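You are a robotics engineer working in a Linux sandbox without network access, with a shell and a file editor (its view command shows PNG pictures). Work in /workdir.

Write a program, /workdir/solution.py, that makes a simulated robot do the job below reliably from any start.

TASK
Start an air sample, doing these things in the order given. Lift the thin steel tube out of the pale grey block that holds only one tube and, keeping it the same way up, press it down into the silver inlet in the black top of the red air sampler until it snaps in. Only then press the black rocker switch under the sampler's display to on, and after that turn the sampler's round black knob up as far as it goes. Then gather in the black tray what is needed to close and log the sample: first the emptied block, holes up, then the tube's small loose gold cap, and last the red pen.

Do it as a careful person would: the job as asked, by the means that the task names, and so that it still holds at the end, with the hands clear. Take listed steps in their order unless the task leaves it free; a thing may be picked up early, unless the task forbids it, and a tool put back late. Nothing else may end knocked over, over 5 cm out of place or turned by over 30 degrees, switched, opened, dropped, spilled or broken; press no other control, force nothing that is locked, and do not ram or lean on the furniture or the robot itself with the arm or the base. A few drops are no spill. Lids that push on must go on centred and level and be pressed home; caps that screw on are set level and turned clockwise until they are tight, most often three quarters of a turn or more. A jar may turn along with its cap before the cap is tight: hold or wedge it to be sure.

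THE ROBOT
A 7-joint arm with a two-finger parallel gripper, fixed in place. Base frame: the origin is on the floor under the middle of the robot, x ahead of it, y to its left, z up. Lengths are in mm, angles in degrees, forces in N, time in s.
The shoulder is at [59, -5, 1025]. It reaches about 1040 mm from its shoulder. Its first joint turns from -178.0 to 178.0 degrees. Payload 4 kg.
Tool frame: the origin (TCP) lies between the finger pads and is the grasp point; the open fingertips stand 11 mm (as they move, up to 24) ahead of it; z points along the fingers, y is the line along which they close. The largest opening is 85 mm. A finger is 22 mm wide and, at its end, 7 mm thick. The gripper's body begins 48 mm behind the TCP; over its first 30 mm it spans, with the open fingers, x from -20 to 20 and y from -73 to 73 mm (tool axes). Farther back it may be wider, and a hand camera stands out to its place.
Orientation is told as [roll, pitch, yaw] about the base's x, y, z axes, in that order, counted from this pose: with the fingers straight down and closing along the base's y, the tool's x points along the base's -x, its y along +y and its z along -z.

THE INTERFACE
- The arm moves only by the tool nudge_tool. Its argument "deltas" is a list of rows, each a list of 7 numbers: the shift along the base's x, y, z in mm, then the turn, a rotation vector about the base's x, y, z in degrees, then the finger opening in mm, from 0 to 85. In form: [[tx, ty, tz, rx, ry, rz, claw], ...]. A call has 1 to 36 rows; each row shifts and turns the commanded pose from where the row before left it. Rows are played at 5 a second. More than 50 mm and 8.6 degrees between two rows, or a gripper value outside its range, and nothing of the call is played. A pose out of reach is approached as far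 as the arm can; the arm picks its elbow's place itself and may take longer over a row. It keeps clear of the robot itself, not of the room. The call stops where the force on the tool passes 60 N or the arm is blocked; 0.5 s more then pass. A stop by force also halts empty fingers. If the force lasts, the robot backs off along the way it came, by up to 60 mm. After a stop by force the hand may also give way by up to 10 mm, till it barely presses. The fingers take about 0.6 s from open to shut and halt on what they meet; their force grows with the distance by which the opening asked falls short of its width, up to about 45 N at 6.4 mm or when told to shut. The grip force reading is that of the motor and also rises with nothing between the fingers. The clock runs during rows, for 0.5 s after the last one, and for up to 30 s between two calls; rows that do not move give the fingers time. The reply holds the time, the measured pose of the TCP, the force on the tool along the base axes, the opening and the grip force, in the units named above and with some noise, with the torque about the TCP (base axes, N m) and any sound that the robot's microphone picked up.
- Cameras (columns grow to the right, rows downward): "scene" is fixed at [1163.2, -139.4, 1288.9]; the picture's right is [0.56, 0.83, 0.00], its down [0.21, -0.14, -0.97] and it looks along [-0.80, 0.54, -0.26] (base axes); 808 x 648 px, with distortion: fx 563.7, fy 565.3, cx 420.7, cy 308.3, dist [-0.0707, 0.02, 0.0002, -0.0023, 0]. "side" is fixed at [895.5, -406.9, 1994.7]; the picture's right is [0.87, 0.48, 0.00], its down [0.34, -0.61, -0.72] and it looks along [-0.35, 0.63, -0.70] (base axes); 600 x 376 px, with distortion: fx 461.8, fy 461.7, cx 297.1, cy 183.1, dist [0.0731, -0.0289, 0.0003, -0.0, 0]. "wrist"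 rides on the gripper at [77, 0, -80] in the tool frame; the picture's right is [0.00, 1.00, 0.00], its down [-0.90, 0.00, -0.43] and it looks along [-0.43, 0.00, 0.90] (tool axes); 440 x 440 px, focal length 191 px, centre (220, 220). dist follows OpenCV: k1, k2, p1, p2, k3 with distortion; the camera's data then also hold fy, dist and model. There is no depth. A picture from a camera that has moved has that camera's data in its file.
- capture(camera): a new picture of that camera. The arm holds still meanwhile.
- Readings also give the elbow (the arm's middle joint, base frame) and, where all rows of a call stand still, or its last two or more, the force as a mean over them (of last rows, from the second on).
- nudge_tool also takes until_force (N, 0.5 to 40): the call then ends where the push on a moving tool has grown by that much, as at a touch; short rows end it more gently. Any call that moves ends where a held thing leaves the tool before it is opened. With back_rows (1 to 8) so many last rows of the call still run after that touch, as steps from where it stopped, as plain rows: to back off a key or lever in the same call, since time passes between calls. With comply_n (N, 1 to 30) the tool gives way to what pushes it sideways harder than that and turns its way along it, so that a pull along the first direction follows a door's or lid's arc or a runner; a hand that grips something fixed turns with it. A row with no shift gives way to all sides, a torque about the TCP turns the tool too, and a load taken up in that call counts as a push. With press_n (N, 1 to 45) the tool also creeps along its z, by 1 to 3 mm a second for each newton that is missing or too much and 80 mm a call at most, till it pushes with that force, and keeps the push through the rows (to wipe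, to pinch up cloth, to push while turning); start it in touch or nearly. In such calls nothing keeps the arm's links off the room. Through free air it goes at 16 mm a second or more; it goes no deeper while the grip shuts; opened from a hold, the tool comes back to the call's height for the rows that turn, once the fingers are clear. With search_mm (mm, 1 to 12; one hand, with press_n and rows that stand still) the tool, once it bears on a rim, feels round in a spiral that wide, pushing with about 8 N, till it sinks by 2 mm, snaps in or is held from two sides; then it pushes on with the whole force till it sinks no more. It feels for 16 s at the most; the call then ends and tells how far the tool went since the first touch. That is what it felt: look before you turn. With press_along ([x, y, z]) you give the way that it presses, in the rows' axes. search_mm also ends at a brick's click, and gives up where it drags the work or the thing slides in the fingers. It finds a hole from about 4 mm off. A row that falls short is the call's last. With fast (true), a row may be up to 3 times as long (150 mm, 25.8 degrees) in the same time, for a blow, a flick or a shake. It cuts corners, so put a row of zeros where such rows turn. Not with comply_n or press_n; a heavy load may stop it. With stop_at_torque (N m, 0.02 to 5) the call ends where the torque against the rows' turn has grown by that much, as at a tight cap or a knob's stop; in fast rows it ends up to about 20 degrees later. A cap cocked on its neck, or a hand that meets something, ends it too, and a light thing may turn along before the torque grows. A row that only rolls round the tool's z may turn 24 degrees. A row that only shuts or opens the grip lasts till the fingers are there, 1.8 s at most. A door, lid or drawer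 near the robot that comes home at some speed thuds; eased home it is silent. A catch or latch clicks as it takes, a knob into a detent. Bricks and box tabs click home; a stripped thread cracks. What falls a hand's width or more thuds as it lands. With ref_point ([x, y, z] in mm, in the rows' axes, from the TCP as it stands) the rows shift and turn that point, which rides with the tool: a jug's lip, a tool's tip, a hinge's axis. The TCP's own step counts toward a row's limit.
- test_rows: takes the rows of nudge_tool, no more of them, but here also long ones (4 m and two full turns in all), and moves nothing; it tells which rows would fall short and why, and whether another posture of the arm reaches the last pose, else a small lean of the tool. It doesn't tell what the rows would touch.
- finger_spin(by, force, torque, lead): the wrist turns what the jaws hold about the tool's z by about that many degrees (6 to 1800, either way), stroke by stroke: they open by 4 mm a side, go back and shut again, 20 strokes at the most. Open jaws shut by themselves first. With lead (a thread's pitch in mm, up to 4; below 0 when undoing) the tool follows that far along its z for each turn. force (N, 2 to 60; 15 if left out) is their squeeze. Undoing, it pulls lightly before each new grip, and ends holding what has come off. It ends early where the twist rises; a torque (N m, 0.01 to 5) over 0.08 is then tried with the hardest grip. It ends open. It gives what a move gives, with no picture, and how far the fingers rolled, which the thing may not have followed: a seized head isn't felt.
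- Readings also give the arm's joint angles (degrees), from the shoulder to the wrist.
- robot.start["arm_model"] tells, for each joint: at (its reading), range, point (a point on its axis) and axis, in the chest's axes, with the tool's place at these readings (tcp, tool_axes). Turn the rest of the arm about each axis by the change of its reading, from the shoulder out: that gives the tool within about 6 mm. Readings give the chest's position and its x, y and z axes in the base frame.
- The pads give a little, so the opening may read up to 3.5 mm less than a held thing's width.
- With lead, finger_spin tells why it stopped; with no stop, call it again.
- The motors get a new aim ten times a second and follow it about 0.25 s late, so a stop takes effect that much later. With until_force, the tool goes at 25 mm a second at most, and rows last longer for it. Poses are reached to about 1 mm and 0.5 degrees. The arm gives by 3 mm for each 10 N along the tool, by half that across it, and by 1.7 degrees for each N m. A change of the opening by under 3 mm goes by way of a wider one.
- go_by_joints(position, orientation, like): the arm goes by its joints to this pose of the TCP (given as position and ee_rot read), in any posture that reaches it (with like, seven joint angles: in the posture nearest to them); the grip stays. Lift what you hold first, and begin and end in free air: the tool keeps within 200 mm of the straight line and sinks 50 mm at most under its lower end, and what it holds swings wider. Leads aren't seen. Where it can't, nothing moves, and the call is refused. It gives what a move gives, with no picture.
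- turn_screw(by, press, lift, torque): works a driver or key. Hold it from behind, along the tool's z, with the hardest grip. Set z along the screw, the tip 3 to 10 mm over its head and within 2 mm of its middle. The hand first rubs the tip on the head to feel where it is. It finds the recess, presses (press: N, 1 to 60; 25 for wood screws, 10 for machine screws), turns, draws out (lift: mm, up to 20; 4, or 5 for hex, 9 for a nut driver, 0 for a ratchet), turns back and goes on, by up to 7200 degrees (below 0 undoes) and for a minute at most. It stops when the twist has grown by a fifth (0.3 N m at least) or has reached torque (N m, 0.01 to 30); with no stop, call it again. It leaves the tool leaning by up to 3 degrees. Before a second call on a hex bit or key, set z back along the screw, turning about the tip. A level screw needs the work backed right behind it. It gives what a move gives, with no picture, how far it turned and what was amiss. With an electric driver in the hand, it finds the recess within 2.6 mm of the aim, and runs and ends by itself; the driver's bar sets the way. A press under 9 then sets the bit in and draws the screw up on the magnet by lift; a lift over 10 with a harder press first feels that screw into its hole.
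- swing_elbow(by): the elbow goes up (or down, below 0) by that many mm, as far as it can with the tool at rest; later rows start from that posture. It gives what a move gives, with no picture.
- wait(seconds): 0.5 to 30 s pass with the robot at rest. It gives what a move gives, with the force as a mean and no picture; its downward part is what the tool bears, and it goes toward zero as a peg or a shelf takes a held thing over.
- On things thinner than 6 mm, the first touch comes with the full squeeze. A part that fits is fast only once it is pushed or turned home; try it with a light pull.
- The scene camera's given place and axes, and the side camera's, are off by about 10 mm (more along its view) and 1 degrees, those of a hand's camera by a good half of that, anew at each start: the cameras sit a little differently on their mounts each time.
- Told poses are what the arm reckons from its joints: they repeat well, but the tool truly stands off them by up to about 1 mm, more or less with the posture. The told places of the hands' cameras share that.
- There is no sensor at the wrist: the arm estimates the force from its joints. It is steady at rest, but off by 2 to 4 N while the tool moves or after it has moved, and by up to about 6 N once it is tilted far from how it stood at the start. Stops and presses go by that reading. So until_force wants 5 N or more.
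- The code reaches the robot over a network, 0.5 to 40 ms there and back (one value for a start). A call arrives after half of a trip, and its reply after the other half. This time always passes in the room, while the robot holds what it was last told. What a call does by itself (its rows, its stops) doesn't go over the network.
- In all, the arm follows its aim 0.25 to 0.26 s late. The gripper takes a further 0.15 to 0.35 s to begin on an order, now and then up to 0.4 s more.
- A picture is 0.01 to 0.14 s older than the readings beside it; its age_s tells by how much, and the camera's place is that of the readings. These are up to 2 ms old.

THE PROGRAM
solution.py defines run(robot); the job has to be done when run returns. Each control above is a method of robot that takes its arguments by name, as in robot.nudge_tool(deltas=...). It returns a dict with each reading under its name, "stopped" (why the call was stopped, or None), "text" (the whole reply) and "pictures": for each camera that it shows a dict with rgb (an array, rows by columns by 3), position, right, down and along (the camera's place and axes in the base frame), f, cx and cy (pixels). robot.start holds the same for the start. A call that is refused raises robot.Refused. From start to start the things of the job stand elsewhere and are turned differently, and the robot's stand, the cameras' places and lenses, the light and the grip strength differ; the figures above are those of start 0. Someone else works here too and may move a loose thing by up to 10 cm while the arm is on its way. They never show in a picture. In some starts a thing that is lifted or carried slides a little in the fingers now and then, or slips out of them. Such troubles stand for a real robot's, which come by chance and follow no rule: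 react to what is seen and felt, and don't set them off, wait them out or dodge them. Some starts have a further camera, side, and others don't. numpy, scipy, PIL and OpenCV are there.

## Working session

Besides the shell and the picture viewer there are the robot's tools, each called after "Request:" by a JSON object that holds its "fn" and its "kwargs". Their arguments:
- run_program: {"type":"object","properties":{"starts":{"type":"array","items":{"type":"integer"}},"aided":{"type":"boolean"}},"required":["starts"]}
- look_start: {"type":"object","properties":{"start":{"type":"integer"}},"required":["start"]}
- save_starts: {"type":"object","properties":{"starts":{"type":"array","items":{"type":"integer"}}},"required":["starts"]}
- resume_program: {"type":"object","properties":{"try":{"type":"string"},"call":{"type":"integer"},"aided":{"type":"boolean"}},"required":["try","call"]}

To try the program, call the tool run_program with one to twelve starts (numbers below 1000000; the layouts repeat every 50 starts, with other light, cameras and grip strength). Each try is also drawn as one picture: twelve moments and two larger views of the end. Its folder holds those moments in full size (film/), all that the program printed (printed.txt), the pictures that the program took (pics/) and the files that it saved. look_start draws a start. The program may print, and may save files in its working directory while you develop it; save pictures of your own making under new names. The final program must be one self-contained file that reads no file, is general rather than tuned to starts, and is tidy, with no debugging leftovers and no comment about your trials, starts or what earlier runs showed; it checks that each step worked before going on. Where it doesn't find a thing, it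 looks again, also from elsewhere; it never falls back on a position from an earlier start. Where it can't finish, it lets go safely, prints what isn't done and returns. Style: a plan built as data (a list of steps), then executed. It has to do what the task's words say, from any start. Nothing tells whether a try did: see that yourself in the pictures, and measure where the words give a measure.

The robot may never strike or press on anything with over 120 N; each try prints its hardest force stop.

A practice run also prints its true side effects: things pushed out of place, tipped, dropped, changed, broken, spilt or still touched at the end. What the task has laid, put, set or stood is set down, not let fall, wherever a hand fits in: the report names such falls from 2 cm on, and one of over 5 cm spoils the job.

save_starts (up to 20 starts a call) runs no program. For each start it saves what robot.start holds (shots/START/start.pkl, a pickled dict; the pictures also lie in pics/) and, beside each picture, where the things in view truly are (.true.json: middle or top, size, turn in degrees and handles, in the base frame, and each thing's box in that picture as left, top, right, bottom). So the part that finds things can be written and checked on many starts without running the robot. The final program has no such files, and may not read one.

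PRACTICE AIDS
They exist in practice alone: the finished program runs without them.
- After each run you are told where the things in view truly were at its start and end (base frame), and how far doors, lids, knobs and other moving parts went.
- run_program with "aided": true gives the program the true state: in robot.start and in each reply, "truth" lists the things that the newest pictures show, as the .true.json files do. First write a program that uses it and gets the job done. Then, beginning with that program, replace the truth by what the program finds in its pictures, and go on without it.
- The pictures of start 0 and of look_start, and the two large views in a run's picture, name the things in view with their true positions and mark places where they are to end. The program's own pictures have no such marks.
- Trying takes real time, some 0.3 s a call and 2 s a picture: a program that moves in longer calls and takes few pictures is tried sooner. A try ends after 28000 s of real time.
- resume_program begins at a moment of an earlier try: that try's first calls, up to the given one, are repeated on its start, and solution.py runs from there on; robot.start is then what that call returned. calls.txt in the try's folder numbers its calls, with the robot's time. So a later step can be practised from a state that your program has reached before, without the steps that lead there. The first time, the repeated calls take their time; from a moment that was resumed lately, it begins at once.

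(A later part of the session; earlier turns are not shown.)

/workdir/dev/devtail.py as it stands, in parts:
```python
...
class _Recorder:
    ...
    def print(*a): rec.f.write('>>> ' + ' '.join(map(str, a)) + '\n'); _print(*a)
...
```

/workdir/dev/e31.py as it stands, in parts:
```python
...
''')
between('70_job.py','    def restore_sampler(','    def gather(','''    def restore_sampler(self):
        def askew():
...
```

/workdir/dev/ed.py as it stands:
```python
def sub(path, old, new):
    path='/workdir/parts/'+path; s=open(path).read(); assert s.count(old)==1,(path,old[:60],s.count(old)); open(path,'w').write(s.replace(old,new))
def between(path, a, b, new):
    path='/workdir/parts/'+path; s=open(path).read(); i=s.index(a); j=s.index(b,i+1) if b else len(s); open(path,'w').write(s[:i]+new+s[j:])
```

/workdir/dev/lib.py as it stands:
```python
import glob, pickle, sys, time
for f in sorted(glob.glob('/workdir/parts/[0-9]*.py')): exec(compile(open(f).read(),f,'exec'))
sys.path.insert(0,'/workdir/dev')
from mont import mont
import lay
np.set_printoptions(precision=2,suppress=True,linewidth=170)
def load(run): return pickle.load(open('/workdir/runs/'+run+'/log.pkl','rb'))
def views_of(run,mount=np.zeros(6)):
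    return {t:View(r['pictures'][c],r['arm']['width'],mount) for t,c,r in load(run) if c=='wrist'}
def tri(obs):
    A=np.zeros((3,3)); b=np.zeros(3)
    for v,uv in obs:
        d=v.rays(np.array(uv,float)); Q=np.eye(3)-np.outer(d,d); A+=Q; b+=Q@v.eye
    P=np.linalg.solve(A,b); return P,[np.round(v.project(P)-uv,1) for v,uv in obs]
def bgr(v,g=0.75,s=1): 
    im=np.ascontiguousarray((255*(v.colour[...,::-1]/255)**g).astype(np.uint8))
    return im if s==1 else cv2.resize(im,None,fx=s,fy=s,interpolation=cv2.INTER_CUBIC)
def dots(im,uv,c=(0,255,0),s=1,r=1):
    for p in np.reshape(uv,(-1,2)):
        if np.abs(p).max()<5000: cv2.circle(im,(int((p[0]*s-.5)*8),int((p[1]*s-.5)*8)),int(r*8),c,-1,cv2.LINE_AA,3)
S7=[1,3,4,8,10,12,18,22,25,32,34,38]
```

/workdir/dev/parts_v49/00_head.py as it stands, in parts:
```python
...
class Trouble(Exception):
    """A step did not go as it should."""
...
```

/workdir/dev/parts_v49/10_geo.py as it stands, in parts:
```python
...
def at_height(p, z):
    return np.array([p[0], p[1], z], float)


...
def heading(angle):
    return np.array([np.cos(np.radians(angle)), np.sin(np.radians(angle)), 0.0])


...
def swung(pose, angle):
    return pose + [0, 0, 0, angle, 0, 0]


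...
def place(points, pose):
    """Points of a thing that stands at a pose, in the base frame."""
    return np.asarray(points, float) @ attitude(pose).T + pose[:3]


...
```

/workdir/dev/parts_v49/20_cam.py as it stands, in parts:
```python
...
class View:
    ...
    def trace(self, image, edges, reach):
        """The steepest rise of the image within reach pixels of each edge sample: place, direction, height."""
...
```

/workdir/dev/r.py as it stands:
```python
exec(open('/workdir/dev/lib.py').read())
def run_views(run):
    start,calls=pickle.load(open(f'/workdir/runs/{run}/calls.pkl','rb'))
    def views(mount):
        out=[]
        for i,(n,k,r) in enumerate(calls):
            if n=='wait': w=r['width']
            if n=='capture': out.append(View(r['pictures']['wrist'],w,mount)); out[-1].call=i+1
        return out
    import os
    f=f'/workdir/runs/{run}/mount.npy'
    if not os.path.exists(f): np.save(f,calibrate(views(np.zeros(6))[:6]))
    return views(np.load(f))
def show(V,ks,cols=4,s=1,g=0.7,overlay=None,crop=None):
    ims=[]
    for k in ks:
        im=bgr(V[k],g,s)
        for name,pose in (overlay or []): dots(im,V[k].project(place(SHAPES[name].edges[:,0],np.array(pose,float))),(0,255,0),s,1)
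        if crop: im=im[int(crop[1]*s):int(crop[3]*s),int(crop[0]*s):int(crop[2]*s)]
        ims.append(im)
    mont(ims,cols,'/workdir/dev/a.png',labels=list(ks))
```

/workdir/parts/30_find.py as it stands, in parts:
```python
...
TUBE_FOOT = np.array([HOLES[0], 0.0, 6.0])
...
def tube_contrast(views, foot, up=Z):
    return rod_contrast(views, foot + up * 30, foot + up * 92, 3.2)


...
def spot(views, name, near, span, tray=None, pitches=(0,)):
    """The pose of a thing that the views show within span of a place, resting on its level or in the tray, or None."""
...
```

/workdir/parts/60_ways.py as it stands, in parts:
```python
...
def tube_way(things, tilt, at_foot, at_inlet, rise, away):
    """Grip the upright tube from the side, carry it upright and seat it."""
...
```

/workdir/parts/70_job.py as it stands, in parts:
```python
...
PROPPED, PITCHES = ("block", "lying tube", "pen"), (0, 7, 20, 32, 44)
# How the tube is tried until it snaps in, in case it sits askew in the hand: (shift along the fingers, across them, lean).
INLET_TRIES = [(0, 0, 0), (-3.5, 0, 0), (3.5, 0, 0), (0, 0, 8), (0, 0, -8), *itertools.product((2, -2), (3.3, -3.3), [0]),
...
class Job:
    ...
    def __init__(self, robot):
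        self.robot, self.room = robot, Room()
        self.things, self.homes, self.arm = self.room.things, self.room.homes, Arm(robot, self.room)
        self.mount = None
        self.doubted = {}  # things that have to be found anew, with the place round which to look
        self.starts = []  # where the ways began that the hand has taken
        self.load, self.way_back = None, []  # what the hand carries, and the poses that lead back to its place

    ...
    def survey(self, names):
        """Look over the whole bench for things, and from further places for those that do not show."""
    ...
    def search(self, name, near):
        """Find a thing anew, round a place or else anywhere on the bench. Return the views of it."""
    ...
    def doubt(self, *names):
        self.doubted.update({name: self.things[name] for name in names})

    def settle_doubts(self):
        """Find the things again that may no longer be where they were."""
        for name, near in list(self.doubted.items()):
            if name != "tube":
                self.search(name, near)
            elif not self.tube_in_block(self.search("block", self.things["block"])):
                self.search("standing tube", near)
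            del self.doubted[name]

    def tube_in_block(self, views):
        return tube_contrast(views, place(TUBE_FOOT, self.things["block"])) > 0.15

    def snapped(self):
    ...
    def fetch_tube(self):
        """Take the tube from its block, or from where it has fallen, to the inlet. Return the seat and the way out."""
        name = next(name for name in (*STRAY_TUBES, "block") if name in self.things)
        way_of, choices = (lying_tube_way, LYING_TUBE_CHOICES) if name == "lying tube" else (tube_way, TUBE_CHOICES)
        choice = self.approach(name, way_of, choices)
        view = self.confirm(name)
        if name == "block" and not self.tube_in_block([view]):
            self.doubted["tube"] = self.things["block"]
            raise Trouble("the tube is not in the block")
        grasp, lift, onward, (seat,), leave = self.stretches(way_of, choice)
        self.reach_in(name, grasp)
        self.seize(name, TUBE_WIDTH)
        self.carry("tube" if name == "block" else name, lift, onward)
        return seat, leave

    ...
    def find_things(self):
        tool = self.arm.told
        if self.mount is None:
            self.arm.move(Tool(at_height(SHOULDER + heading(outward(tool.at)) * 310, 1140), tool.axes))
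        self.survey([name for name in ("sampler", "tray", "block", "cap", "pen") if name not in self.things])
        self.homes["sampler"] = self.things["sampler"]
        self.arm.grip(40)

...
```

```bash
cd /workdir; cat parts/60_ways.py
```

```text
# ---------------------------------------------------------------- ways to handle the things
#
# A way is a start pose and the stretches that follow it, worked out from the things' poses and a few choices.
# The lists of choices hold the easiest first.

Way = namedtuple("Way", "start stretches")
TUBE_GRIP = 64.0
TUBES = ("tube", "seated tube", *STRAY_TUBES)

# height: of the fingertips above the thing's underside; period: of its symmetry; spots: where along it it may be
# gripped; leans and skews: how far the hand may be turned off it, about a level and an upright axis, since it lines
# up with the fingers; slots: its possible places in the tray, as (x, y, yaw).
Item = namedtuple("Item", "width height period spots openings leans skews slots", defaults=((0,), (0,), ()))
ITEMS = {
    "block": Item(42, 8.0, 180, (0, 25, -25), (62, 51), leans=(0, 12, -12, 22, -22),
                  slots=[(0, 32, 0), (0, -32, 0), (58, 0, 90), (-58, 0, 90)]),
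    "tipped block": Item(30, 22.0, 180, (0, 25, -25), (50, 39)),
    "upturned block": Item(42, 8.0, 180, (0, 25, -25), (62, 51)),
    "cap": Item(11, 2.5, 60, (0, 7, -7), (36, 20), skews=(0, 28), slots=[(x, 0, yaw) for x in (90, -90, 45, -45) for yaw in (30, 0)]),
    "pen": Item(10, 2.0, 180, (14, -8, 36, -28, 56), (32, 19),
                slots=[(0, y, 0) for y in (38, -38, 55, -55)] + [(x, 0, 90) for x in (15, -15, 60, -60)]),
    "lying tube": Item(TUBE_WIDTH, 0.3, 180, (8, -15, 30), (30, 18), skews=(0, 30, -30, 55, -55),
                       slots=[(0, 0, yaw) for yaw in range(0, 180, 30)]),
}


class Grip(namedtuple("Grip", "side tilt lean skew spot opening")):
    @property
    def point(self):
        return heading(self.side % 180) * self.spot


def ranked(cost, *options):
    return sorted(itertools.product(*options), key=lambda choice: cost(*choice))


def outward(point):
    return bearing(point[:3] - SHOULDER)


def stepped_back(tool, back, up):
    return tool.shifted(Z * up - unit(flat(tool.axes[:, 2])) * back)


def fingertips_at(point, azimuth, tilt, opening):
    """The tool with the lowest edge of its fingertips at a point."""
    axes = aim(azimuth, tilt)
    return Tool(point + axes @ [11, 0, -fingertip(opening)], axes)


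def pinch(azimuth, tilt, width, height):
    """The tool gripping a low thing that stands at the origin, with its fingertips at a height."""
    return fingertips_at(Z * height + heading(azimuth) * (19 * np.sin(np.radians(tilt)) ** 2 - 11), azimuth, tilt, width)


def on_face(tool, control, sampler):
    """A tool pose given over a control as if the sampler's face were level, in the base frame."""
    return Tool(FACE @ tool.at + control, FACE @ tool.axes).placed(sampler)


def seating(things, held, at_inlet, rise, lifted):
    """The stretches that take the tube on to the inlet, seat it and leave it; held is the tool's pose on the tube."""
    inlet = place(INLET, things["sampler"])
    seat = held.placed(posed(inlet, outward(inlet) + at_inlet))
    above, load = seat.shifted(Z * 35), (np.linspace(0 * Z, Z * TUBE_LENGTH, 6) - held.at) @ held.axes
    via = Tool(at_height(above.at + rise * (lifted[-1].at - above.at), above.at[2] + 10), above.axes)
    return [Stretch([*lifted, via, above], TUBE_WIDTH, 14, TUBES, load),
            Stretch([seat], TUBE_WIDTH, 2, TUBES),
            Stretch([stepped_back(seat, 110, 25)], 40, 2, TUBES)]


def tube_way(things, tilt, at_foot, at_inlet, rise, away):
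    """Grip the upright tube from the side, carry it upright and seat it."""
    foot, lift = (things["standing tube"][:3], 15) if "standing tube" in things else (place(TUBE_FOOT, things["block"]), 45)
    held = Tool(Z * TUBE_GRIP, aim(0, tilt)).backed(6)
    grasp = held.placed(posed(foot, outward(foot) + at_foot))
    clear = grasp.shifted(Z * (lift + 10) + heading(bearing(foot - things["sampler"][:3])) * away)
    return Way(stepped_back(grasp, 100, 30), [
        Stretch([grasp], 40, 2, TUBES),
        Stretch([grasp.shifted(Z * lift)], TUBE_WIDTH, 2, TUBES),
        *seating(things, held, at_inlet, rise, [clear, clear.shifted(Z * (60 - lift))])])


TUBE_CHOICES = ranked(lambda tilt, at_foot, at_inlet, rise, away: 2 * abs(tilt - 72) + abs(at_foot) + abs(at_inlet) + 30 * rise + away,
                      (70, 80, 60, 50), (0, 20, -20, 40, -40, 60, -60), (0, 20, -20), (0.5, 0.75, 1, 1.2), (0, 70))


def lying_tube_way(things, tilt, at_inlet, rise, away):
    """Pinch the lying tube from above, raise it with its gold end down and seat it."""
    pose, sampler = things["lying tube"], things["sampler"]
    held = Tool(Z * TUBE_GRIP, aim(0, tilt)).backed(fingertip(TUBE_WIDTH) - 3.2 + 11 * abs(np.cos(np.radians(tilt))))
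    grasp = held.turned(Y, 91, 0 * Z).shifted([-TUBE_LENGTH / 2, 0, 5]).placed(pose)
    clear = grasp.shifted(Z * 80 + heading(bearing(pose - sampler)) * away)
    turned = clear.turned(Z, wrap(outward(sampler) + at_inlet - pose[3]), clear.at).shifted(Z * 40)
    return Way(grasp.backed(105), [
        Stretch([grasp], 26, 0, TUBES),
        Stretch([grasp.shifted(Z * 70)], TUBE_WIDTH, 0, TUBES),
        *seating(things, held, at_inlet, rise, [clear, turned])])


LYING_TUBE_CHOICES = ranked(lambda tilt, at_inlet, rise, away: 3 * abs(tilt - 86) + abs(at_inlet) + 30 * rise + away / 5,
                            (86, 78, 70, 94, 102), (0, 25, -25), (0.6, 1, 1.3), (0, 80))


def off_nut(tool, room):
    return [tool.shifted(Z * 10), tool.shifted(Z * 30).backed(room)]


def nut_way(things, swing, flat_side, tilt, home, room):
    """Grip the nut of the inlet by two of its flats and walk the sampler round, rocking it onto one foot at a time."""
    sampler, own = things["sampler"], ["body", "seated tube"]
    azimuth, count = sampler[3] + flat_side, int(abs(swing) / 10) + 1
    grasp = fingertips_at(place(INLET - Z * 6, sampler) + heading(azimuth) * 3, azimuth, tilt, NUT_WIDTH)
    held, walk, stride = grasp.within(sampler), [grasp], swing / count

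    def pivoted(leg):
        return posed(place((heading(leg) - heading(leg + stride)) * FOOT_RADIUS, sampler), sampler[3] + stride)

    for _ in range(count):
        leg = min(LEGS, key=lambda leg: np.linalg.norm(pivoted(leg)[:2] - home[:2]))
        foot = place(heading(leg) * FOOT_RADIUS, sampler)
        rocked = walk[-1].turned(heading(sampler[3] + leg + 90), 2, foot)
        sampler = pivoted(leg)
        walk += [rocked, rocked.turned(Z, stride, foot), held.placed(sampler)]
    walk, (over, start) = list(map(Tool, *glide(walk, 5, 2))), off_nut(grasp, room)
    return Way(start, [Stretch(poses, 36, 2, own) for poses in ([over, grasp], walk, off_nut(walk[-1], room))])


def nut_choices(sampler, swing, home):
    """The choices that turn the sampler by a swing or a part of it; the flattest grip is for when it stands far off."""
    drawbacks = {55: 0, 60: 5, 48: 7, 67: 100}

    def cost(part, flat_side, tilt, _, room):
        return 3 * abs(swing - part) + abs(wrap(sampler[3] + flat_side + part / 2 - outward(sampler))) + drawbacks[tilt] - room / 2

    return ranked(cost, {np.clip(swing, -most, most) for most in (90, 60, 45, 30, 20, 12)}, range(0, 360, 60), drawbacks, [home], (90, 55))


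def rocker_way(things, azimuth, tilt, room):
    """Push the upper end of the rocker in with the shut fingertips."""
    def at_depth(height):
        edge = Y * (7 + 7 * abs(np.cos(np.radians(azimuth))))
        return on_face(fingertips_at(edge + Z * height, azimuth, tilt, 0), ROCKER, things["sampler"])

    return Way(at_depth(24 + room / 2).backed(30 + room / 2), [
        Stretch([at_depth(24)], 0, 4), Stretch([at_depth(9)], 0, 4, ["rocker"]), Stretch([at_depth(24)], 0, 4, ["rocker"])])


ROCKER_CHOICES = ranked(lambda azimuth, tilt, room: abs(azimuth + 90) / 3 + abs(tilt - 30) - room / 4,
                        range(-195, 16, 15), (15, 30, 45, 55, 63, 70, 75), (80, 10))


def knob_grip(things, azimuth, tilt):
    return on_face(pinch(azimuth, tilt, KNOB_WIDTH, 4.5 + tilt / 22), KNOB, things["sampler"])


def knob_way(things, azimuth, tilt, stroke, room):
    """Reach round the knob and go through one clockwise stroke."""
    arc = [knob_grip(things, azimuth - angle, tilt) for angle in np.linspace(0, stroke, stroke // 5 + 1)]
    out = heading(things["sampler"][3] - 90) * (10 + room / 2)
    return Way(arc[0].backed(45 + room / 4).shifted(out), [
        Stretch([arc[0].backed(30), arc[0]], 48, 2, ["knob"]),
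        Stretch(arc, 48, 2, ["knob"])])


KNOB_CHOICES = ranked(lambda azimuth, tilt, stroke, room: tilt / 3 - stroke - room / 4,
                      range(-180, 180, 12), (0, 20, 40, 55, 65, 72, 78, 84), (95, 64, 38, 24), (80, 0))


def in_slot(tray, name, slot, end):
    yaw = tray[3] + slot[2] + end
    return posed(place([*slot[:2], TRAY_FLOOR], tray) - heading(yaw) * box_of(name)[:, 0].mean(), yaw)


def lies_in(tray, name, pose):
    return np.all(np.abs(local(place(corners_of(box_of(name)), pose), tray)[:, :2]) < TRAY_HALF)


def holding(name, grip):
    """The tool's pose in the frame of a thing that it holds."""
    return pinch(grip.side, grip.tilt, ITEMS[name].width, ITEMS[name].height).shifted(grip.point)


def pick_way(things, name, grip):
    """Grip a thing from above and lift it."""
    item = ITEMS[name]
    grasp = holding(name, grip).turned(heading(grip.side), grip.lean, Z * 15).turned(Z, grip.skew, grip.point)
    grasp = grasp.shifted(Z * 0.4 * abs(grip.lean)).placed(things[name])
    return Way(grasp.backed(105), [
        Stretch([grasp], grip.opening + 0.6 * abs(grip.skew), min(1.5 - item.height * 0.1, item.height - 0.5)),
        Stretch([grasp.shifted(Z * (72 + abs(grip.lean) / 2))], item.width, 1, [name])])


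def grips_for(room, name, worst=np.inf):
    """The grips, up to some awkwardness, for which there is room round a thing."""
    item = ITEMS[name]
    options = itertools.product(range(0, 360, item.period), (0, 18, 36, 50), item.leans, item.skews, item.spots, item.openings)
    grips = [grip for grip in itertools.starmap(Grip, options) if awkwardness(name, grip) <= worst]
    return [grip for grip in grips if room.admits(*pick_way(room.things, name, grip))]


def awkwardness(name, grip):
    item = ITEMS[name]
    off_middle = (item.spots.index(grip.spot) + 1) // 2
    return grip.tilt + 4 * abs(grip.lean) + 2 * abs(grip.skew) + 23 * off_middle + 2 * (item.openings[0] - grip.opening)


def carry_way(things, name, grip, hover, release, pull, dip=0):
    """Pick a thing up, carry it, bent toward the robot by pull and lower by dip away from the tray, and let go of it."""
    start, (reach, lift) = pick_way(things, name, grip)
    held, width = holding(name, grip), ITEMS[name].width
    load, lifted = (box_points(box_of(name), 12) - held.at) @ held.axes, lift.poses[-1]
    via = lifted.shifted((0.3 - pull / 700) * (hover[0].at - lifted.at) - heading(outward(things[name])) * pull)
    path = glide([lifted, via, hover[0]], 29, 6.9)
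    beside_tray = (np.abs(local(path.carries(load), things["tray"])[..., :2]) - TRAY_HALF).max(-1).min(-1)
    lifted, *onward = map(Tool, path.at - np.outer(np.clip(beside_tray - 35, 0, dip), Z), path.axes)
    return Way(start, [
        reach,
        lift._replace(poses=[lifted]),
        Stretch([*onward, *hover[1:]], width, 12, [name], load),
        Stretch([release], width + 14, 3, [name], load + Z @ release.axes * 2),
        Stretch([release.backed(110)], width + 14, 3, [name])])


def gather_way(things, name, grip, slot, end, pull, dip):
    release = holding(name, grip).placed(in_slot(things["tray"], name, slot, end))
    return carry_way(things, name, grip, [release.shifted(Z * 70)], release, pull, dip)


def gather_choices(room, name):
    """The choices for a thing, by how little the hand leans and turns and how much room it has."""
    item, pose, tray = ITEMS[name], room.things[name], room.things["tray"]
    to_thing, to_tray = outward(pose), outward(tray)
    others = [local(room.things[other][:3], tray)[:2] for other in (room.things.keys() & ITEMS) - {name}]
    end_first = 90 * np.argmax(np.abs(local(pose[:3], tray)[:2]) - TRAY_HALF)  # the yaw at which it crosses the rim lengthwise
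    drawbacks = {slot: 2 * rank + 25 * (name == "block" and slot[2] != end_first)
                 + sum(max(60 - np.linalg.norm(other - slot[:2]), 0) for other in others) for rank, slot in enumerate(item.slots)}

    def cost(_, grip, slot, end, pull, dip):
        first, last = pose[3] + grip.side, tray[3] + slot[2] + end + grip.side
        turning = abs(wrap(first - to_thing)) + abs(wrap(last - to_tray)) + abs(wrap(last - first))
        return turning / 8 + awkwardness(name, grip) + drawbacks[slot] + pull / 4 - dip / 3

    return ranked(cost, [name], grips_for(room, name), item.slots, range(0, 360, item.period), (0, 70, 140, 210), (44, 0))


def from_robot(tool, distance):
    """The poses that lead to one from the robot's side."""
    return [tool.shifted(-heading(outward(tool.at)) * distance), tool]


def roll_way(things, name, grip, home, yaw, pull):
    """Stand the tipped block on a long edge, past its balance, so that it rolls holes up onto its old place."""
    _, half, top = box_of(name)[1]
    edge = home[:3] - heading(yaw + 90) * top / 2
    level = holding(name, grip).placed(posed(edge - heading(yaw + 90) * half, yaw))
    release = level.turned(heading(yaw), -bearing([top / 2, half]) - 11, edge).shifted(Z * 2)
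    return carry_way(things, name, grip, [*from_robot(level.shifted(Z * 70), pull), release.shifted(Z * 45)], release, pull)


def home_way(things, name, grip, home, yaw, pull):
    """Take a thing back to its old place."""
    release = holding(name, grip).placed(posed(home[:3] + Z * 2, yaw))
    return carry_way(things, name, grip, from_robot(release.shifted(Z * 70), pull), release, pull)


def home_choices(room, name, home, yaws):
    """The choices that take a thing to its old place, turned to one of some yaws, the earlier ones first."""
    return ranked(lambda _, grip, __, yaw, pull: awkwardness(name, grip) + 8 * yaws.index(yaw) + pull / 4,
                  [name], grips_for(room, name), [home], yaws, (0, 100, 200))


def flip_way(things, name, grip, swing):
    """Turn the upturned block over its end, past its balance, so that it comes down holes up where it lay."""
    (half, _, top), pose = box_of(name)[1], things[name]
    ahead = heading(pose[3] + grip.side + swing)
    edge = pose[:3] + ahead * half
    level = holding(name, grip).placed(posed(edge + ahead * half - Z * top, pose[3] + swing + 180))
    release = level.turned(np.cross(ahead, Z), 90 + bearing([half, top / 2]) + 11, edge).shifted(Z * 3)
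    raised = holding(name, grip).placed(pose).shifted(Z * 130)
    return carry_way(things, name, grip, [raised, release.shifted(Z * 70)], release, 0)


FLIP_CHOICES = [("upturned block", Grip(side, tilt, 0, 0, spot, opening), swing)
                for tilt in (50, 36) for opening in (62, 51) for side, spot in ((0, -30), (180, 30)) for swing in (8, -8)]


def drag_way(things, name, shift, side, tilt, lean):
    """Rest the shut fingertips on top of a thing and draw it along."""
    top, pose = Z * box_of(name)[1, 2], things[name]
    touch = fingertips_at(top - heading(side) * 11 * (tilt == 0), side, tilt, 0).turned(heading(side), lean, top).placed(pose)
    load = (place(box_points(box_of(name), 5) + 3 * Z, pose) - touch.at) @ touch.axes
    return Way(touch.backed(105), [
        Stretch([touch], 0, 0.5, [name]),
        Stretch([touch.shifted(shift)], 0, 0.5, [name], load),
        Stretch([touch.shifted(shift).backed(60)], 0, 0.5, [name])])


def drag_choices(room, name):
    """The choices that draw a thing to where there is room for an easy grip."""
    pose = room.things[name]
    shifts = [heading(outward(pose) + aside) * length for length in (35, 70) for aside in (0, 45, -45, 90, -90, 135, -135, 180)]
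    hands = ranked(lambda side, tilt, lean: tilt + 2 * abs(lean) + abs(wrap(pose[3] + side - outward(pose))) / 8,
                   range(0, 360, 90), (0, 18, 36), (0, 20, -20, 35, -35))
    return ((name, shift, *hand) for shift in shifts if grips_for(room.having(name, pose + posed(shift)), name, 18) for hand in hands)


def survey_poses(stations):
    return [Tool(at_height(SHOULDER + heading(azimuth) * radius, z), aim(azimuth, tilt)) for azimuth, radius, z, tilt in stations]


SURVEYS = [survey_poses([(-5, 330, 1280, 32), (35, 330, 1280, 32), (70, 330, 1280, 32),
                         (75, 420, 1280, 58), (40, 420, 1280, 58), (5, 420, 1280, 58)]),
           survey_poses([(-40, 400, 1200, 40), (-5, 400, 1130, 45), (25, 400, 1130, 45), (55, 400, 1130, 45),
                         (85, 430, 1200, 55), (105, 430, 1280, 50)])]


def lookouts(name, pose):
    """Tool poses from which a thing and its surroundings show, from different sides."""
    if name == "sampler":
        height, stations = 200, [(35, 65, 300), (-35, 65, 300), (15, 50, 330), (-15, 50, 330), (50, 70, 260), (-50, 70, 260)]
    elif name == "inlet":
        height, stations = INLET[2], [(25, 55, 110), (-25, 55, 110), (0, 65, 130), (40, 65, 130), (-40, 65, 130)]
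    else:
        height, stations = 0, [(25, 35, 230), (-25, 35, 230), (0, 15, 200), (50, 45, 200), (-50, 45, 200), (0, 50, 280)]
    return [Tool(pose[:3] + Z * height, aim(outward(pose) + aside, tilt)).backed(distance) for aside, tilt, distance in stations]
```

```bash
cd /workdir; python - <<'E'
exec(open('dev/ed.py').read())
between('30_find.py','def held_tube_evidence','def nib_evidence','''def leaning_tube_contrast(views, foot):
    """How clearly the views show a tube that stands in a hole, in which it may lean."""
    ups = [Z + heading(side) * lean for lean, step in ((0, 360), (0.09, 60), (0.18, 30)) for side in range(0, 360, step)]
    return max(tube_contrast(views, foot, up) for up in ups)


''')
E
./build.sh
cat > dev/t101.py <<'E'
exec(open('/workdir/dev/r.py').read())
import re,os
runs=[os.path.basename(r) for r in sorted(glob.glob('/workdir/runs/04[4589]_*')+glob.glob('/workdir/runs/052_*')+glob.glob('/workdir/runs/040_*')+glob.glob('/workdir/runs/03[89]_*'))]
for run in runs[int(sys.argv[1])::2]:
    try: tr=open(f'/workdir/runs/{run}/trace.txt').read()
    except: continue
    V=run_views(run)
    n0=len(re.findall('picture',tr.split('== bring')[0]))
    b=np.r_[eval(re.search(r' block=(\[[^]]*\])',tr).group(1))]
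    S=V[:n0]
    print(f'S {run} {n0} {tube_contrast(S,place(TUBE_FOOT,b)):.2f} {tube_contrast(S[:6],place(TUBE_FOOT,b)):.2f} {tube_contrast(S,place(TUBE_FOOT,swung(b,180))):.2f}',flush=True)
    m=re.search(r'-- tube_way.*\n(?:.*\n)*?\d+ picture (\d+)',tr); k0=int(m.group(1))
    for a in range(n0,min(len(V)-1,60)):
        va,vb=V[a],V[a+1]
        def target(v):
            z=v.tool_axes[:,2]; return v.tcp+z*230
        if np.linalg.norm(target(va)-target(vb))<8 and abs(target(va)[2]-852)<12 and np.linalg.norm(va.tcp-vb.tcp)>60:
            p=spot([va,vb],'block',at_height(target(va),852),160)
            if p is not None:
                e=[leaning_tube_contrast([va,vb],place(TUBE_FOOT,q)) for q in (p,swung(p,180))]; o=[tube_contrast([va,vb],place(TUBE_FOOT,q)) for q in (p,swung(p,180))]
                print(f'L {run} {a} {"before" if a<k0 else "after"} lean {e[0]:.2f} {e[1]:.2f} old {o[0]:.2f} {o[1]:.2f}',flush=True)
E
(timeout 550 python dev/t101.py 0 > dev/o0.txt 2>&1 &) ; timeout 550 python dev/t101.py 1 > dev/o1.txt 2>&1; sleep 10; cat dev/o0.txt dev/o1.txt | grep '^S' | sort -k4 -n | head -14;  cat dev/o0.txt dev/o1.txt | grep -v '^S' | grep -v start95; cat dev/o0.txt dev/o1.txt | grep start95 | head -8
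```

```text
1810 solution.py
S 052_start95 5 0.02 0.02 -0.01
S 044_start187 6 0.11 0.11 0.00
S 045_start213 6 0.17 0.17 0.01
S 049_start271 6 0.18 0.18 0.01
S 049_start255 6 0.20 0.20 -0.01
S 039_start163 5 0.21 0.21 0.02
S 040_start183 6 0.21 0.21 0.07
S 040_start180 6 0.22 0.22 0.02
S 048_start221 6 0.22 0.22 0.00
S 040_start174 6 0.23 0.23 0.01
S 039_start166 6 0.24 0.24 -0.01
S 048_start217 6 0.25 0.25 0.01
S 052_start90 6 0.25 0.25 0.03
S 039_start172 6 0.26 0.26 -0.02
L 039_start162 16 after lean 0.03 0.20 old 0.03 0.01
L 039_start166 17 after lean 0.04 0.03 old 0.01 0.01
L 040_start174 9 after lean 0.20 0.11 old 0.03 0.01
L 040_start184 17 after lean 0.26 0.03 old 0.01 0.01
L 040_start184 23 after lean 0.01 0.03 old 0.01 0.00
L 044_start203 13 after lean 0.02 0.14 old 0.01 0.01
L 044_start203 15 after lean 0.03 0.01 old 0.01 0.01
L 044_start203 46 after lean 0.31 0.40 old 0.03 0.02
L 044_start203 48 after lean 0.15 0.49 old 0.02 0.02
L 044_start203 50 after lean 0.28 0.08 old 0.03 0.01
L 044_start203 58 after lean 0.33 0.53 old 0.03 0.01
L 045_start209 16 after lean 0.10 0.08 old -0.00 -0.02
L 045_start211 16 after lean 0.02 0.02 old 0.01 0.00
L 045_start213 18 after lean 0.10 0.34 old 0.03 0.00
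L 045_start213 24 after lean 0.02 0.23 old 0.01 0.01
L 045_start213 27 after lean 0.22 0.18 old 0.22 0.01
L 045_start213 31 after lean 0.21 0.10 old 0.16 0.00
L 049_start279 26 after lean 0.07 0.10 old 0.02 0.02
L 049_start279 30 after lean 0.05 0.07 old 0.01 0.00
L 049_start279 36 after lean 0.08 0.04 old 0.04 0.02
L 049_start288 26 after lean 0.03 0.03 old 0.02 0.01
L 052_start92 17 after lean 0.15 0.09 old 0.01 0.01
L 052_start92 21 after lean 0.04 0.02 old 0.03 0.00
L 052_start92 27 after lean 0.04 0.02 old 0.01 0.00
L 052_start94 16 after lean 0.27 0.28 old 0.02 0.01
L 038_start153 37 after lean 0.37 0.20 old 0.01 0.01
L 040_start179 25 after lean 0.04 0.12 old 0.02 0.01
L 044_start202 9 after lean 0.26 0.11 old 0.01 0.01
L 044_start202 24 after lean 0.03 0.02 old 0.03 0.01
L 044_start202 28 after lean 0.05 0.03 old 0.04 0.01
L 048_start220 16 after lean 0.12 0.11 old 0.12 0.01
L 048_start226 18 after lean 0.13 0.23 old 0.03 0.02
L 049_start260 25 after lean 0.05 0.02 old 0.03 0.01
L 049_start271 13 after lean 0.19 0.40 old 0.05 0.01
L 049_start275 30 after lean 0.31 0.00 old 0.04 0.00
S 052_start95 5 0.02 0.02 -0.01
L 052_start95 12 after lean 0.37 0.25 old 0.13 0.01
L 052_start95 13 after lean 0.36 0.22 old 0.13 0.01
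L 052_start95 14 after lean 0.34 0.20 old 0.09 0.01
L 052_start95 33 after lean 0.38 0.22 old 0.08 0.03
L 052_start95 34 after lean 0.37 0.25 old 0.08 0.02
L 052_start95 35 after lean 0.40 0.25 old 0.15 0.02
L 052_start95 54 after lean 0.36 0.21 old 0.08 0.02
```

```bash
cd /workdir; python - <<'E'
exec(open('dev/ed.py').read())
between('30_find.py','def leaning_tube_contrast','def nib_evidence','')
sub('70_job.py','''# How the tube is tried until it snaps in''','''# The ways that the tube may point while it stands in its hole.
TUBE_LEANS = [Z + heading(side) * lean for lean, step in ((0, 360), (0.09, 60), (0.18, 30)) for side in range(0, 360, step)]
# How the tube is tried until it snaps in''')
sub('70_job.py','''        self.starts = []  # where''','''        self.tube_leans = [Z]  # the ways that the tube is taken to point in its block
        self.starts = []  # where''')
sub('70_job.py','''                self.search("standing tube", near)
''','''                self.tube_leans = TUBE_LEANS  # should it show nowhere else, it may be leaning in its hole
                self.search("standing tube", near)
''')
sub('70_job.py','''        return tube_contrast(views, place(TUBE_FOOT, self.things["block"])) > 0.15
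''','''        return any(tube_contrast(views, place(TUBE_FOOT, self.things["block"]), up) > 0.15 for up in self.tube_leans)
''')
sub('70_job.py','''            raise Trouble("the tube is not in the block")
''','''            raise Trouble("the tube is not in the block")
        self.tube_leans = [Z]
''')
sub('70_job.py','''        self.survey([name for name in ("sampler", "tray", "block", "cap", "pen") if name not in self.things])
''','''        views = self.survey([name for name in ("sampler", "tray", "block", "cap", "pen") if name not in self.things])
        if not self.tube_in_block(views):
            self.doubt("block")
''')
E
./build.sh; grep -n -A40 "== put the block" runs/052_start92/trace.txt | cut -c1-200 | grep -v "^.*picture" | head -5; grep -n ">>>\|==\|^--" runs/052_start92/trace.txt | cut -c1-220
```

```text
1811 solution.py
96:== put the block in the tray
97-98 go_by 0 t=181.5 p=[614.6, 45.5, 1213.0] F=[-1.6, -1.6, -1.5] T=[0.32, -0.26, -0.07] w=48.6 q=[-45, 25, -26, 120, 66, -72, 92]  
98-99 go_by 0 t=183.1 p=[548.2, 114.2, 1361.2] F=[-2.3, -1.1, -1.8] T=[0.27, -0.22, -0.26] w=48.6 q=[-46, 5, -26, 111, 74, -75, 93]  
99-100 go_by 0 t=185.2 p=[666.5, 68.1, 1442.8] F=[-2.2, -0.5, -2.1] T=[0.22, -0.2, -0.15] w=48.6 q=[-33, 8, -22, 95, 63, -48, 82]  
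100-101 go_by 0 t=187.3 p=[738.4, 36.7, 1513.1] F=[-2.0, 0.2, -0.6] T=[0.08, -0.06, -0.26] w=48.6 q=[-21, 11, -19, 80, 51, -21, 72]  
1:== find the things
22:== bring the sampler's controls within reach
24:== press the tube into the inlet
43:-- tube_way (70, -20, 0, 0.5, 0)
55:== press the switch to on
59:-- rocker_way (-90, 30, 80)
66:== turn the knob up
76:-- knob_way (-180, 0, 95, 80)
92:== turn the sampler back as it stood
94:== make sure that the tube is still seated
96:== put the block in the tray
107:-- gather_way ('block', Grip(side=0, tilt=0, lean=0, skew=0, spot=0, opening=62), (58, 0, 90), 0, 0, 44)
113:>>> put the block in the tray: stopped in row 3: the held thing left the tool; the commanded pose is now the measured one
125:-- gather_way ('block', Grip(side=180, tilt=0, lean=0, skew=0, spot=0, opening=62), (58, 0, 90), 180, 0, 44)
132:>>> put the block in the tray: stopped in row 8: the held thing left the tool; the commanded pose is now the measured one
160:-- gather_way ('block', Grip(side=180, tilt=0, lean=0, skew=0, spot=0, opening=62), (58, 0, 90), 180, 0, 44)
173:== put the cap in the tray
176:-- gather_way ('cap', Grip(side=0, tilt=0, lean=0, skew=0, spot=0, opening=36), (-90, 0, 0), 0, 0, 44)
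182:>>> put the cap in the tray: stopped in row 13: the held thing left the tool; the commanded pose is now the measured one
194:-- gather_way ('cap', Grip(side=300, tilt=0, lean=0, skew=0, spot=0, opening=36), (-90, 0, 0), 60, 0, 44)
198:>>> put the cap in the tray: the fingers halted at 17 mm, not at 11
210:-- gather_way ('cap', Grip(side=0, tilt=0, lean=0, skew=0, spot=0, opening=36), (-90, 0, 0), 0, 0, 44)
214:>>> put the cap in the tray: the fingers halted at 18 mm, not at 11
226:-- gather_way ('cap', Grip(side=0, tilt=18, lean=0, skew=0, spot=0, opening=36), (-90, 0, 0), 0, 0, 44)
230:>>> put the cap in the tray: the fingers halted at 0 mm, not at 11
232:>>> letting go: stopped in row 3: the held thing left the tool; the commanded pose is now the measured one
241:-- gather_way ('cap', Grip(side=0, tilt=0, lean=0, skew=0, spot=0, opening=36), (-90, 0, 0), 0, 0, 44)
253:== put the pen in the tray
256:-- gather_way ('pen', Grip(side=0, tilt=0, lean=0, skew=0, spot=14, opening=32), (-15, 0, 90), 180, 0, 44)
269:== make sure that the tube has stayed seated
271:== take the hand clear
274:>>> The job is done.
```

```bash
cd /workdir; sed -n 173,252p runs/052_start92/trace.txt | grep -v go_by | cut -c1-170; python - <<'E'
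exec(open('/workdir/dev/r.py').read())
import re
V=run_views('052_start92')
tr=open('/workdir/runs/052_start92/trace.txt').read()
seg=tr.split('== put the cap')[1].split('== put the pen')[0]
ks=[int(k) for k in re.findall(r'picture (\d+)',seg)]
print(ks)
show(V,ks[:16],cols=4,s=0.9)
E
```

```text
== put the cap in the tray
182 nudge 12 t=333.6 p=[499.3, 229.8, 984.7] F=[0.2, -1.4, 0.4] T=[0.17, -0.09, 0.15] w=56.6 q=[31, 28, 5, 81, -2, 71, 6]  
183 nudge 2 t=335.1 p=[499.1, 229.7, 984.4] F=[0.4, -1.6, 0.1] T=[0.17, 0.0, 0.12] w=35.7 q=[31, 28, 5, 81, -2, 71, 6]  
-- gather_way ('cap', Grip(side=0, tilt=0, lean=0, skew=0, spot=0, opening=36), (-90, 0, 0), 0, 0, 44)
185 picture 26
186 nudge 22 t=341.2 p=[499.2, 229.7, 879.2] F=[0.8, 0.1, 1.7] T=[-0.01, 0.18, 0.1] w=35.7 q=[26, 35, -3, 90, 2, 55, 30]  
187 nudge 2 t=342.7 p=[499.1, 229.5, 879.0] F=[0.6, -0.2, 1.4] T=[0.05, 0.16, 0.07] w=13.3 q=[26, 35, -2, 90, 2, 55, 30]  
188 nudge 3 t=343.8 p=[498.9, 229.7, 906.8] F=[0.6, -1.0, -1.3] T=[0.2, 0.19, 0.0] w=13.3 q=[26, 33, -3, 88, 2, 59, 30]  
189 nudge 18 t=346.9 p=[429.3, -42.4, 940.3] F=[-0.1, 0.1, -0.5] T=[-0.04, 0.03, 0.07] w=0.0 q=[-3, 15, 5, 110, -2, 55, 44]  stopped in row 13: the held thing left the to
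>>> put the cap in the tray: stopped in row 13: the held thing left the tool; the commanded pose is now the measured one
190 nudge 2 t=347.9 p=[429.6, -41.8, 940.1] F=[0.0, -1.4, -0.1] T=[0.18, 0.03, 0.08] w=0.0 q=[-3, 16, 5, 110, -2, 55, 44]  
191 nudge 2 t=349.4 p=[429.6, -41.8, 940.1] F=[-0.1, -1.9, -0.2] T=[0.25, 0.0, 0.07] w=14.1 q=[-3, 16, 5, 110, -2, 55, 44]  
193 nudge 6 t=351.2 p=[304.7, -82.6, 1040.3] F=[0.9, -0.1, -1.2] T=[0.09, 0.07, -0.04] w=14.1 q=[-19, -22, 27, 133, -27, 53, 79]  
195 picture 27
200 picture 28
203 nudge 2 t=372.3 p=[444.8, 33.3, 983.9] F=[-0.4, 1.8, 0.5] T=[-0.37, 0.09, 0.09] w=36.1 q=[6, 14, 2, 102, -1, 64, -14]  
-- gather_way ('cap', Grip(side=300, tilt=0, lean=0, skew=0, spot=0, opening=36), (-90, 0, 0), 60, 0, 44)
205 picture 29
206 nudge 22 t=378.4 p=[447.8, 30.9, 878.0] F=[0.2, 0.0, 1.8] T=[0.01, 0.12, 0.09] w=36.1 q=[5, 24, 0, 112, 0, 45, -8]  
207 nudge 2 t=379.7 p=[447.7, 30.9, 878.0] F=[-0.1, 0.3, 1.5] T=[-0.04, 0.06, 0.09] w=17.1 q=[5, 24, 0, 112, 0, 45, -8]  
>>> put the cap in the tray: the fingers halted at 17 mm, not at 11
208 nudge 2 t=381.0 p=[447.7, 30.9, 878.0] F=[0.1, -0.2, 1.6] T=[0.02, 0.09, 0.1] w=30.8 q=[5, 24, 0, 112, 0, 45, -8]  
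209 nudge 6 t=382.8 p=[447.2, 31.1, 949.1] F=[1.2, -0.5, -1.2] T=[0.15, 0.31, 0.05] w=30.8 q=[5, 17, 0, 105, 0, 58, -8]  
211 nudge 7 t=385.1 p=[332.0, -34.6, 1040.3] F=[0.5, -1.2, -2.3] T=[0.33, -0.12, 0.06] w=30.8 q=[6, -22, 35, 132, -23, 49, 71]  
213 picture 30
218 picture 31
221 nudge 2 t=405.8 p=[443.6, 35.4, 983.6] F=[-0.2, -0.5, 0.1] T=[0.07, 0.02, 0.05] w=36.1 q=[7, 14, 2, 102, 0, 64, -8]  
-- gather_way ('cap', Grip(side=0, tilt=0, lean=0, skew=0, spot=0, opening=36), (-90, 0, 0), 0, 0, 44)
223 picture 32
224 nudge 22 t=411.9 p=[446.1, 33.5, 877.5] F=[0.0, -0.1, 1.6] T=[0.01, 0.08, 0.23] w=36.1 q=[5, 24, 0, 112, 0, 45, -8]  
225 nudge 2 t=413.2 p=[446.0, 33.5, 878.5] F=[-0.7, -0.8, 1.3] T=[0.09, 0.02, 0.21] w=17.5 q=[5, 23, 0, 112, 0, 45, -7]  
>>> put the cap in the tray: the fingers halted at 18 mm, not at 11
226 nudge 2 t=414.6 p=[446.0, 33.5, 878.5] F=[-0.6, -0.9, 1.1] T=[0.1, 0.04, 0.19] w=31.2 q=[5, 23, 0, 112, 0, 45, -7]  
227 nudge 6 t=416.3 p=[445.9, 33.1, 949.0] F=[-0.2, -0.2, -0.9] T=[-0.02, 0.06, 0.0] w=31.2 q=[4, 17, 0, 106, 0, 58, -7]  
231 picture 33
236 picture 34
238 nudge 7 t=437.5 p=[409.6, 18.4, 980.7] F=[0.1, 0.4, 0.5] T=[-0.1, 0.06, 0.09] w=31.2 q=[100, -34, 73, 124, 41, 54, -21]  
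239 nudge 2 t=438.6 p=[410.1, 18.0, 981.0] F=[0.1, 0.7, 0.5] T=[-0.12, 0.09, 0.06] w=36.1 q=[99, -34, 73, 124, 42, 54, -21]  
-- gather_way ('cap', Grip(side=0, tilt=18, lean=0, skew=0, spot=0, opening=36), (-90, 0, 0), 0, 0, 44)
241 picture 35
242 nudge 22 t=444.7 p=[442.7, 28.7, 881.6] F=[-0.2, -0.3, -0.5] T=[0.06, -0.02, 0.1] w=36.1 q=[116, -52, 92, 125, 58, 50, -1]  
243 nudge 2 t=446.2 p=[445.5, 27.9, 887.4] F=[1.4, -3.7, 11.2] T=[0.09, -0.32, -0.04] w=0.0 q=[116, -52, 91, 124, 58, 51, 0]  
>>> put the cap in the tray: the fingers halted at 0 mm, not at 11
244 nudge 6 t=447.3 p=[440.3, 26.4, 892.9] F=[-0.1, -0.7, -1.4] T=[0.13, -0.09, 0.09] w=0.0 q=[115, -52, 90, 124, 56, 52, 1]  stopped in row 3: the held thing left the to
>>> letting go: stopped in row 3: the held thing left the tool; the commanded pose is now the measured one
245 nudge 6 t=449.0 p=[427.5, 8.7, 959.8] F=[0.1, -1.0, -1.3] T=[0.24, 0.09, 0.08] w=0.0 q=[107, -49, 78, 119, 46, 62, 8]  
247 nudge 5 t=450.6 p=[332.2, -32.5, 1040.3] F=[0.5, 0.0, -1.6] T=[0.03, 0.01, -0.01] w=0.0 q=[65, -54, 42, 133, 37, 57, -7]  
249 picture 36
251 nudge 8 t=453.8 p=[322.7, 79.1, 1039.9] F=[0.6, -1.3, 1.0] T=[0.18, 0.02, 0.16] w=0.0 q=[31, -16, -18, 131, 34, 56, -86]  
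253 picture 37
256 nudge 2 t=463.9 p=[449.8, 37.5, 983.7] F=[0.0, -0.3, 0.8] T=[0.0, -0.01, 0.08] w=36.1 q=[6, 15, 1, 101, 0, 64, 18]  
-- gather_way ('cap', Grip(side=0, tilt=0, lean=0, skew=0, spot=0, opening=36), (-90, 0, 0), 0, 0, 44)
258 picture 38
259 nudge 22 t=469.9 p=[451.9, 36.8, 878.2] F=[0.4, 0.0, 0.9] T=[0.0, 0.05, 0.11] w=36.1 q=[10, 24, 6, 111, -3, 46, -8]  
260 nudge 2 t=471.3 p=[451.9, 36.9, 878.2] F=[0.7, 0.5, 0.9] T=[-0.07, 0.09, 0.1] w=12.2 q=[10, 24, 6, 111, -3, 46, -8]  
261 nudge 3 t=472.4 p=[452.0, 36.8, 906.1] F=[1.9, 0.5, -1.4] T=[-0.15, 0.29, 0.04] w=12.2 q=[10, 21, 6, 109, -3, 50, -8]  
262 nudge 11 t=475.1 p=[390.2, -196.2, 951.6] F=[1.5, 0.2, 0.3] T=[-0.07, 0.37, 0.1] w=12.2 q=[-22, 16, 12, 106, -4, 58, 44]  
263 nudge 10 t=477.7 p=[390.3, -196.6, 905.6] F=[0.0, -0.2, 1.2] T=[-0.03, -0.01, 0.09] w=12.2 q=[-22, 20, 11, 111, -5, 50, 46]  
264 nudge 18 t=480.9 p=[390.2, -196.3, 880.4] F=[-0.3, 0.1, 1.1] T=[-0.02, 0.0, 0.24] w=12.2 q=[-23, 23, 11, 113, -6, 45, 46]  stopped in row 13: the force on the tool ch
265 nudge 2 t=482.2 p=[390.2, -196.3, 880.4] F=[0.9, -0.1, 1.3] T=[-0.01, 0.17, 0.21] w=26.2 q=[-23, 23, 11, 113, -6, 45, 46]  
266 nudge 8 t=484.3 p=[391.0, -195.4, 992.4] F=[-0.4, -0.8, -1.7] T=[0.07, 0.05, -0.01] w=26.2 q=[-22, 13, 11, 102, -3, 65, 44]  
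268 picture 39
   sampler=[781.8, 180.7, 852.8, 302.7, 0.0, 0.0] tray=[479.7, -180.6, 852.0, 9.7, 0.0, 0.0] pen=[437.9, 127.3, 852.0, 342.0, 0.0, 0.0] block=[537.4, -170.6, 856.0, 279.7
[26, 27, 28, 29, 30, 31, 32, 33, 34, 35, 36, 37, 38, 39]
```

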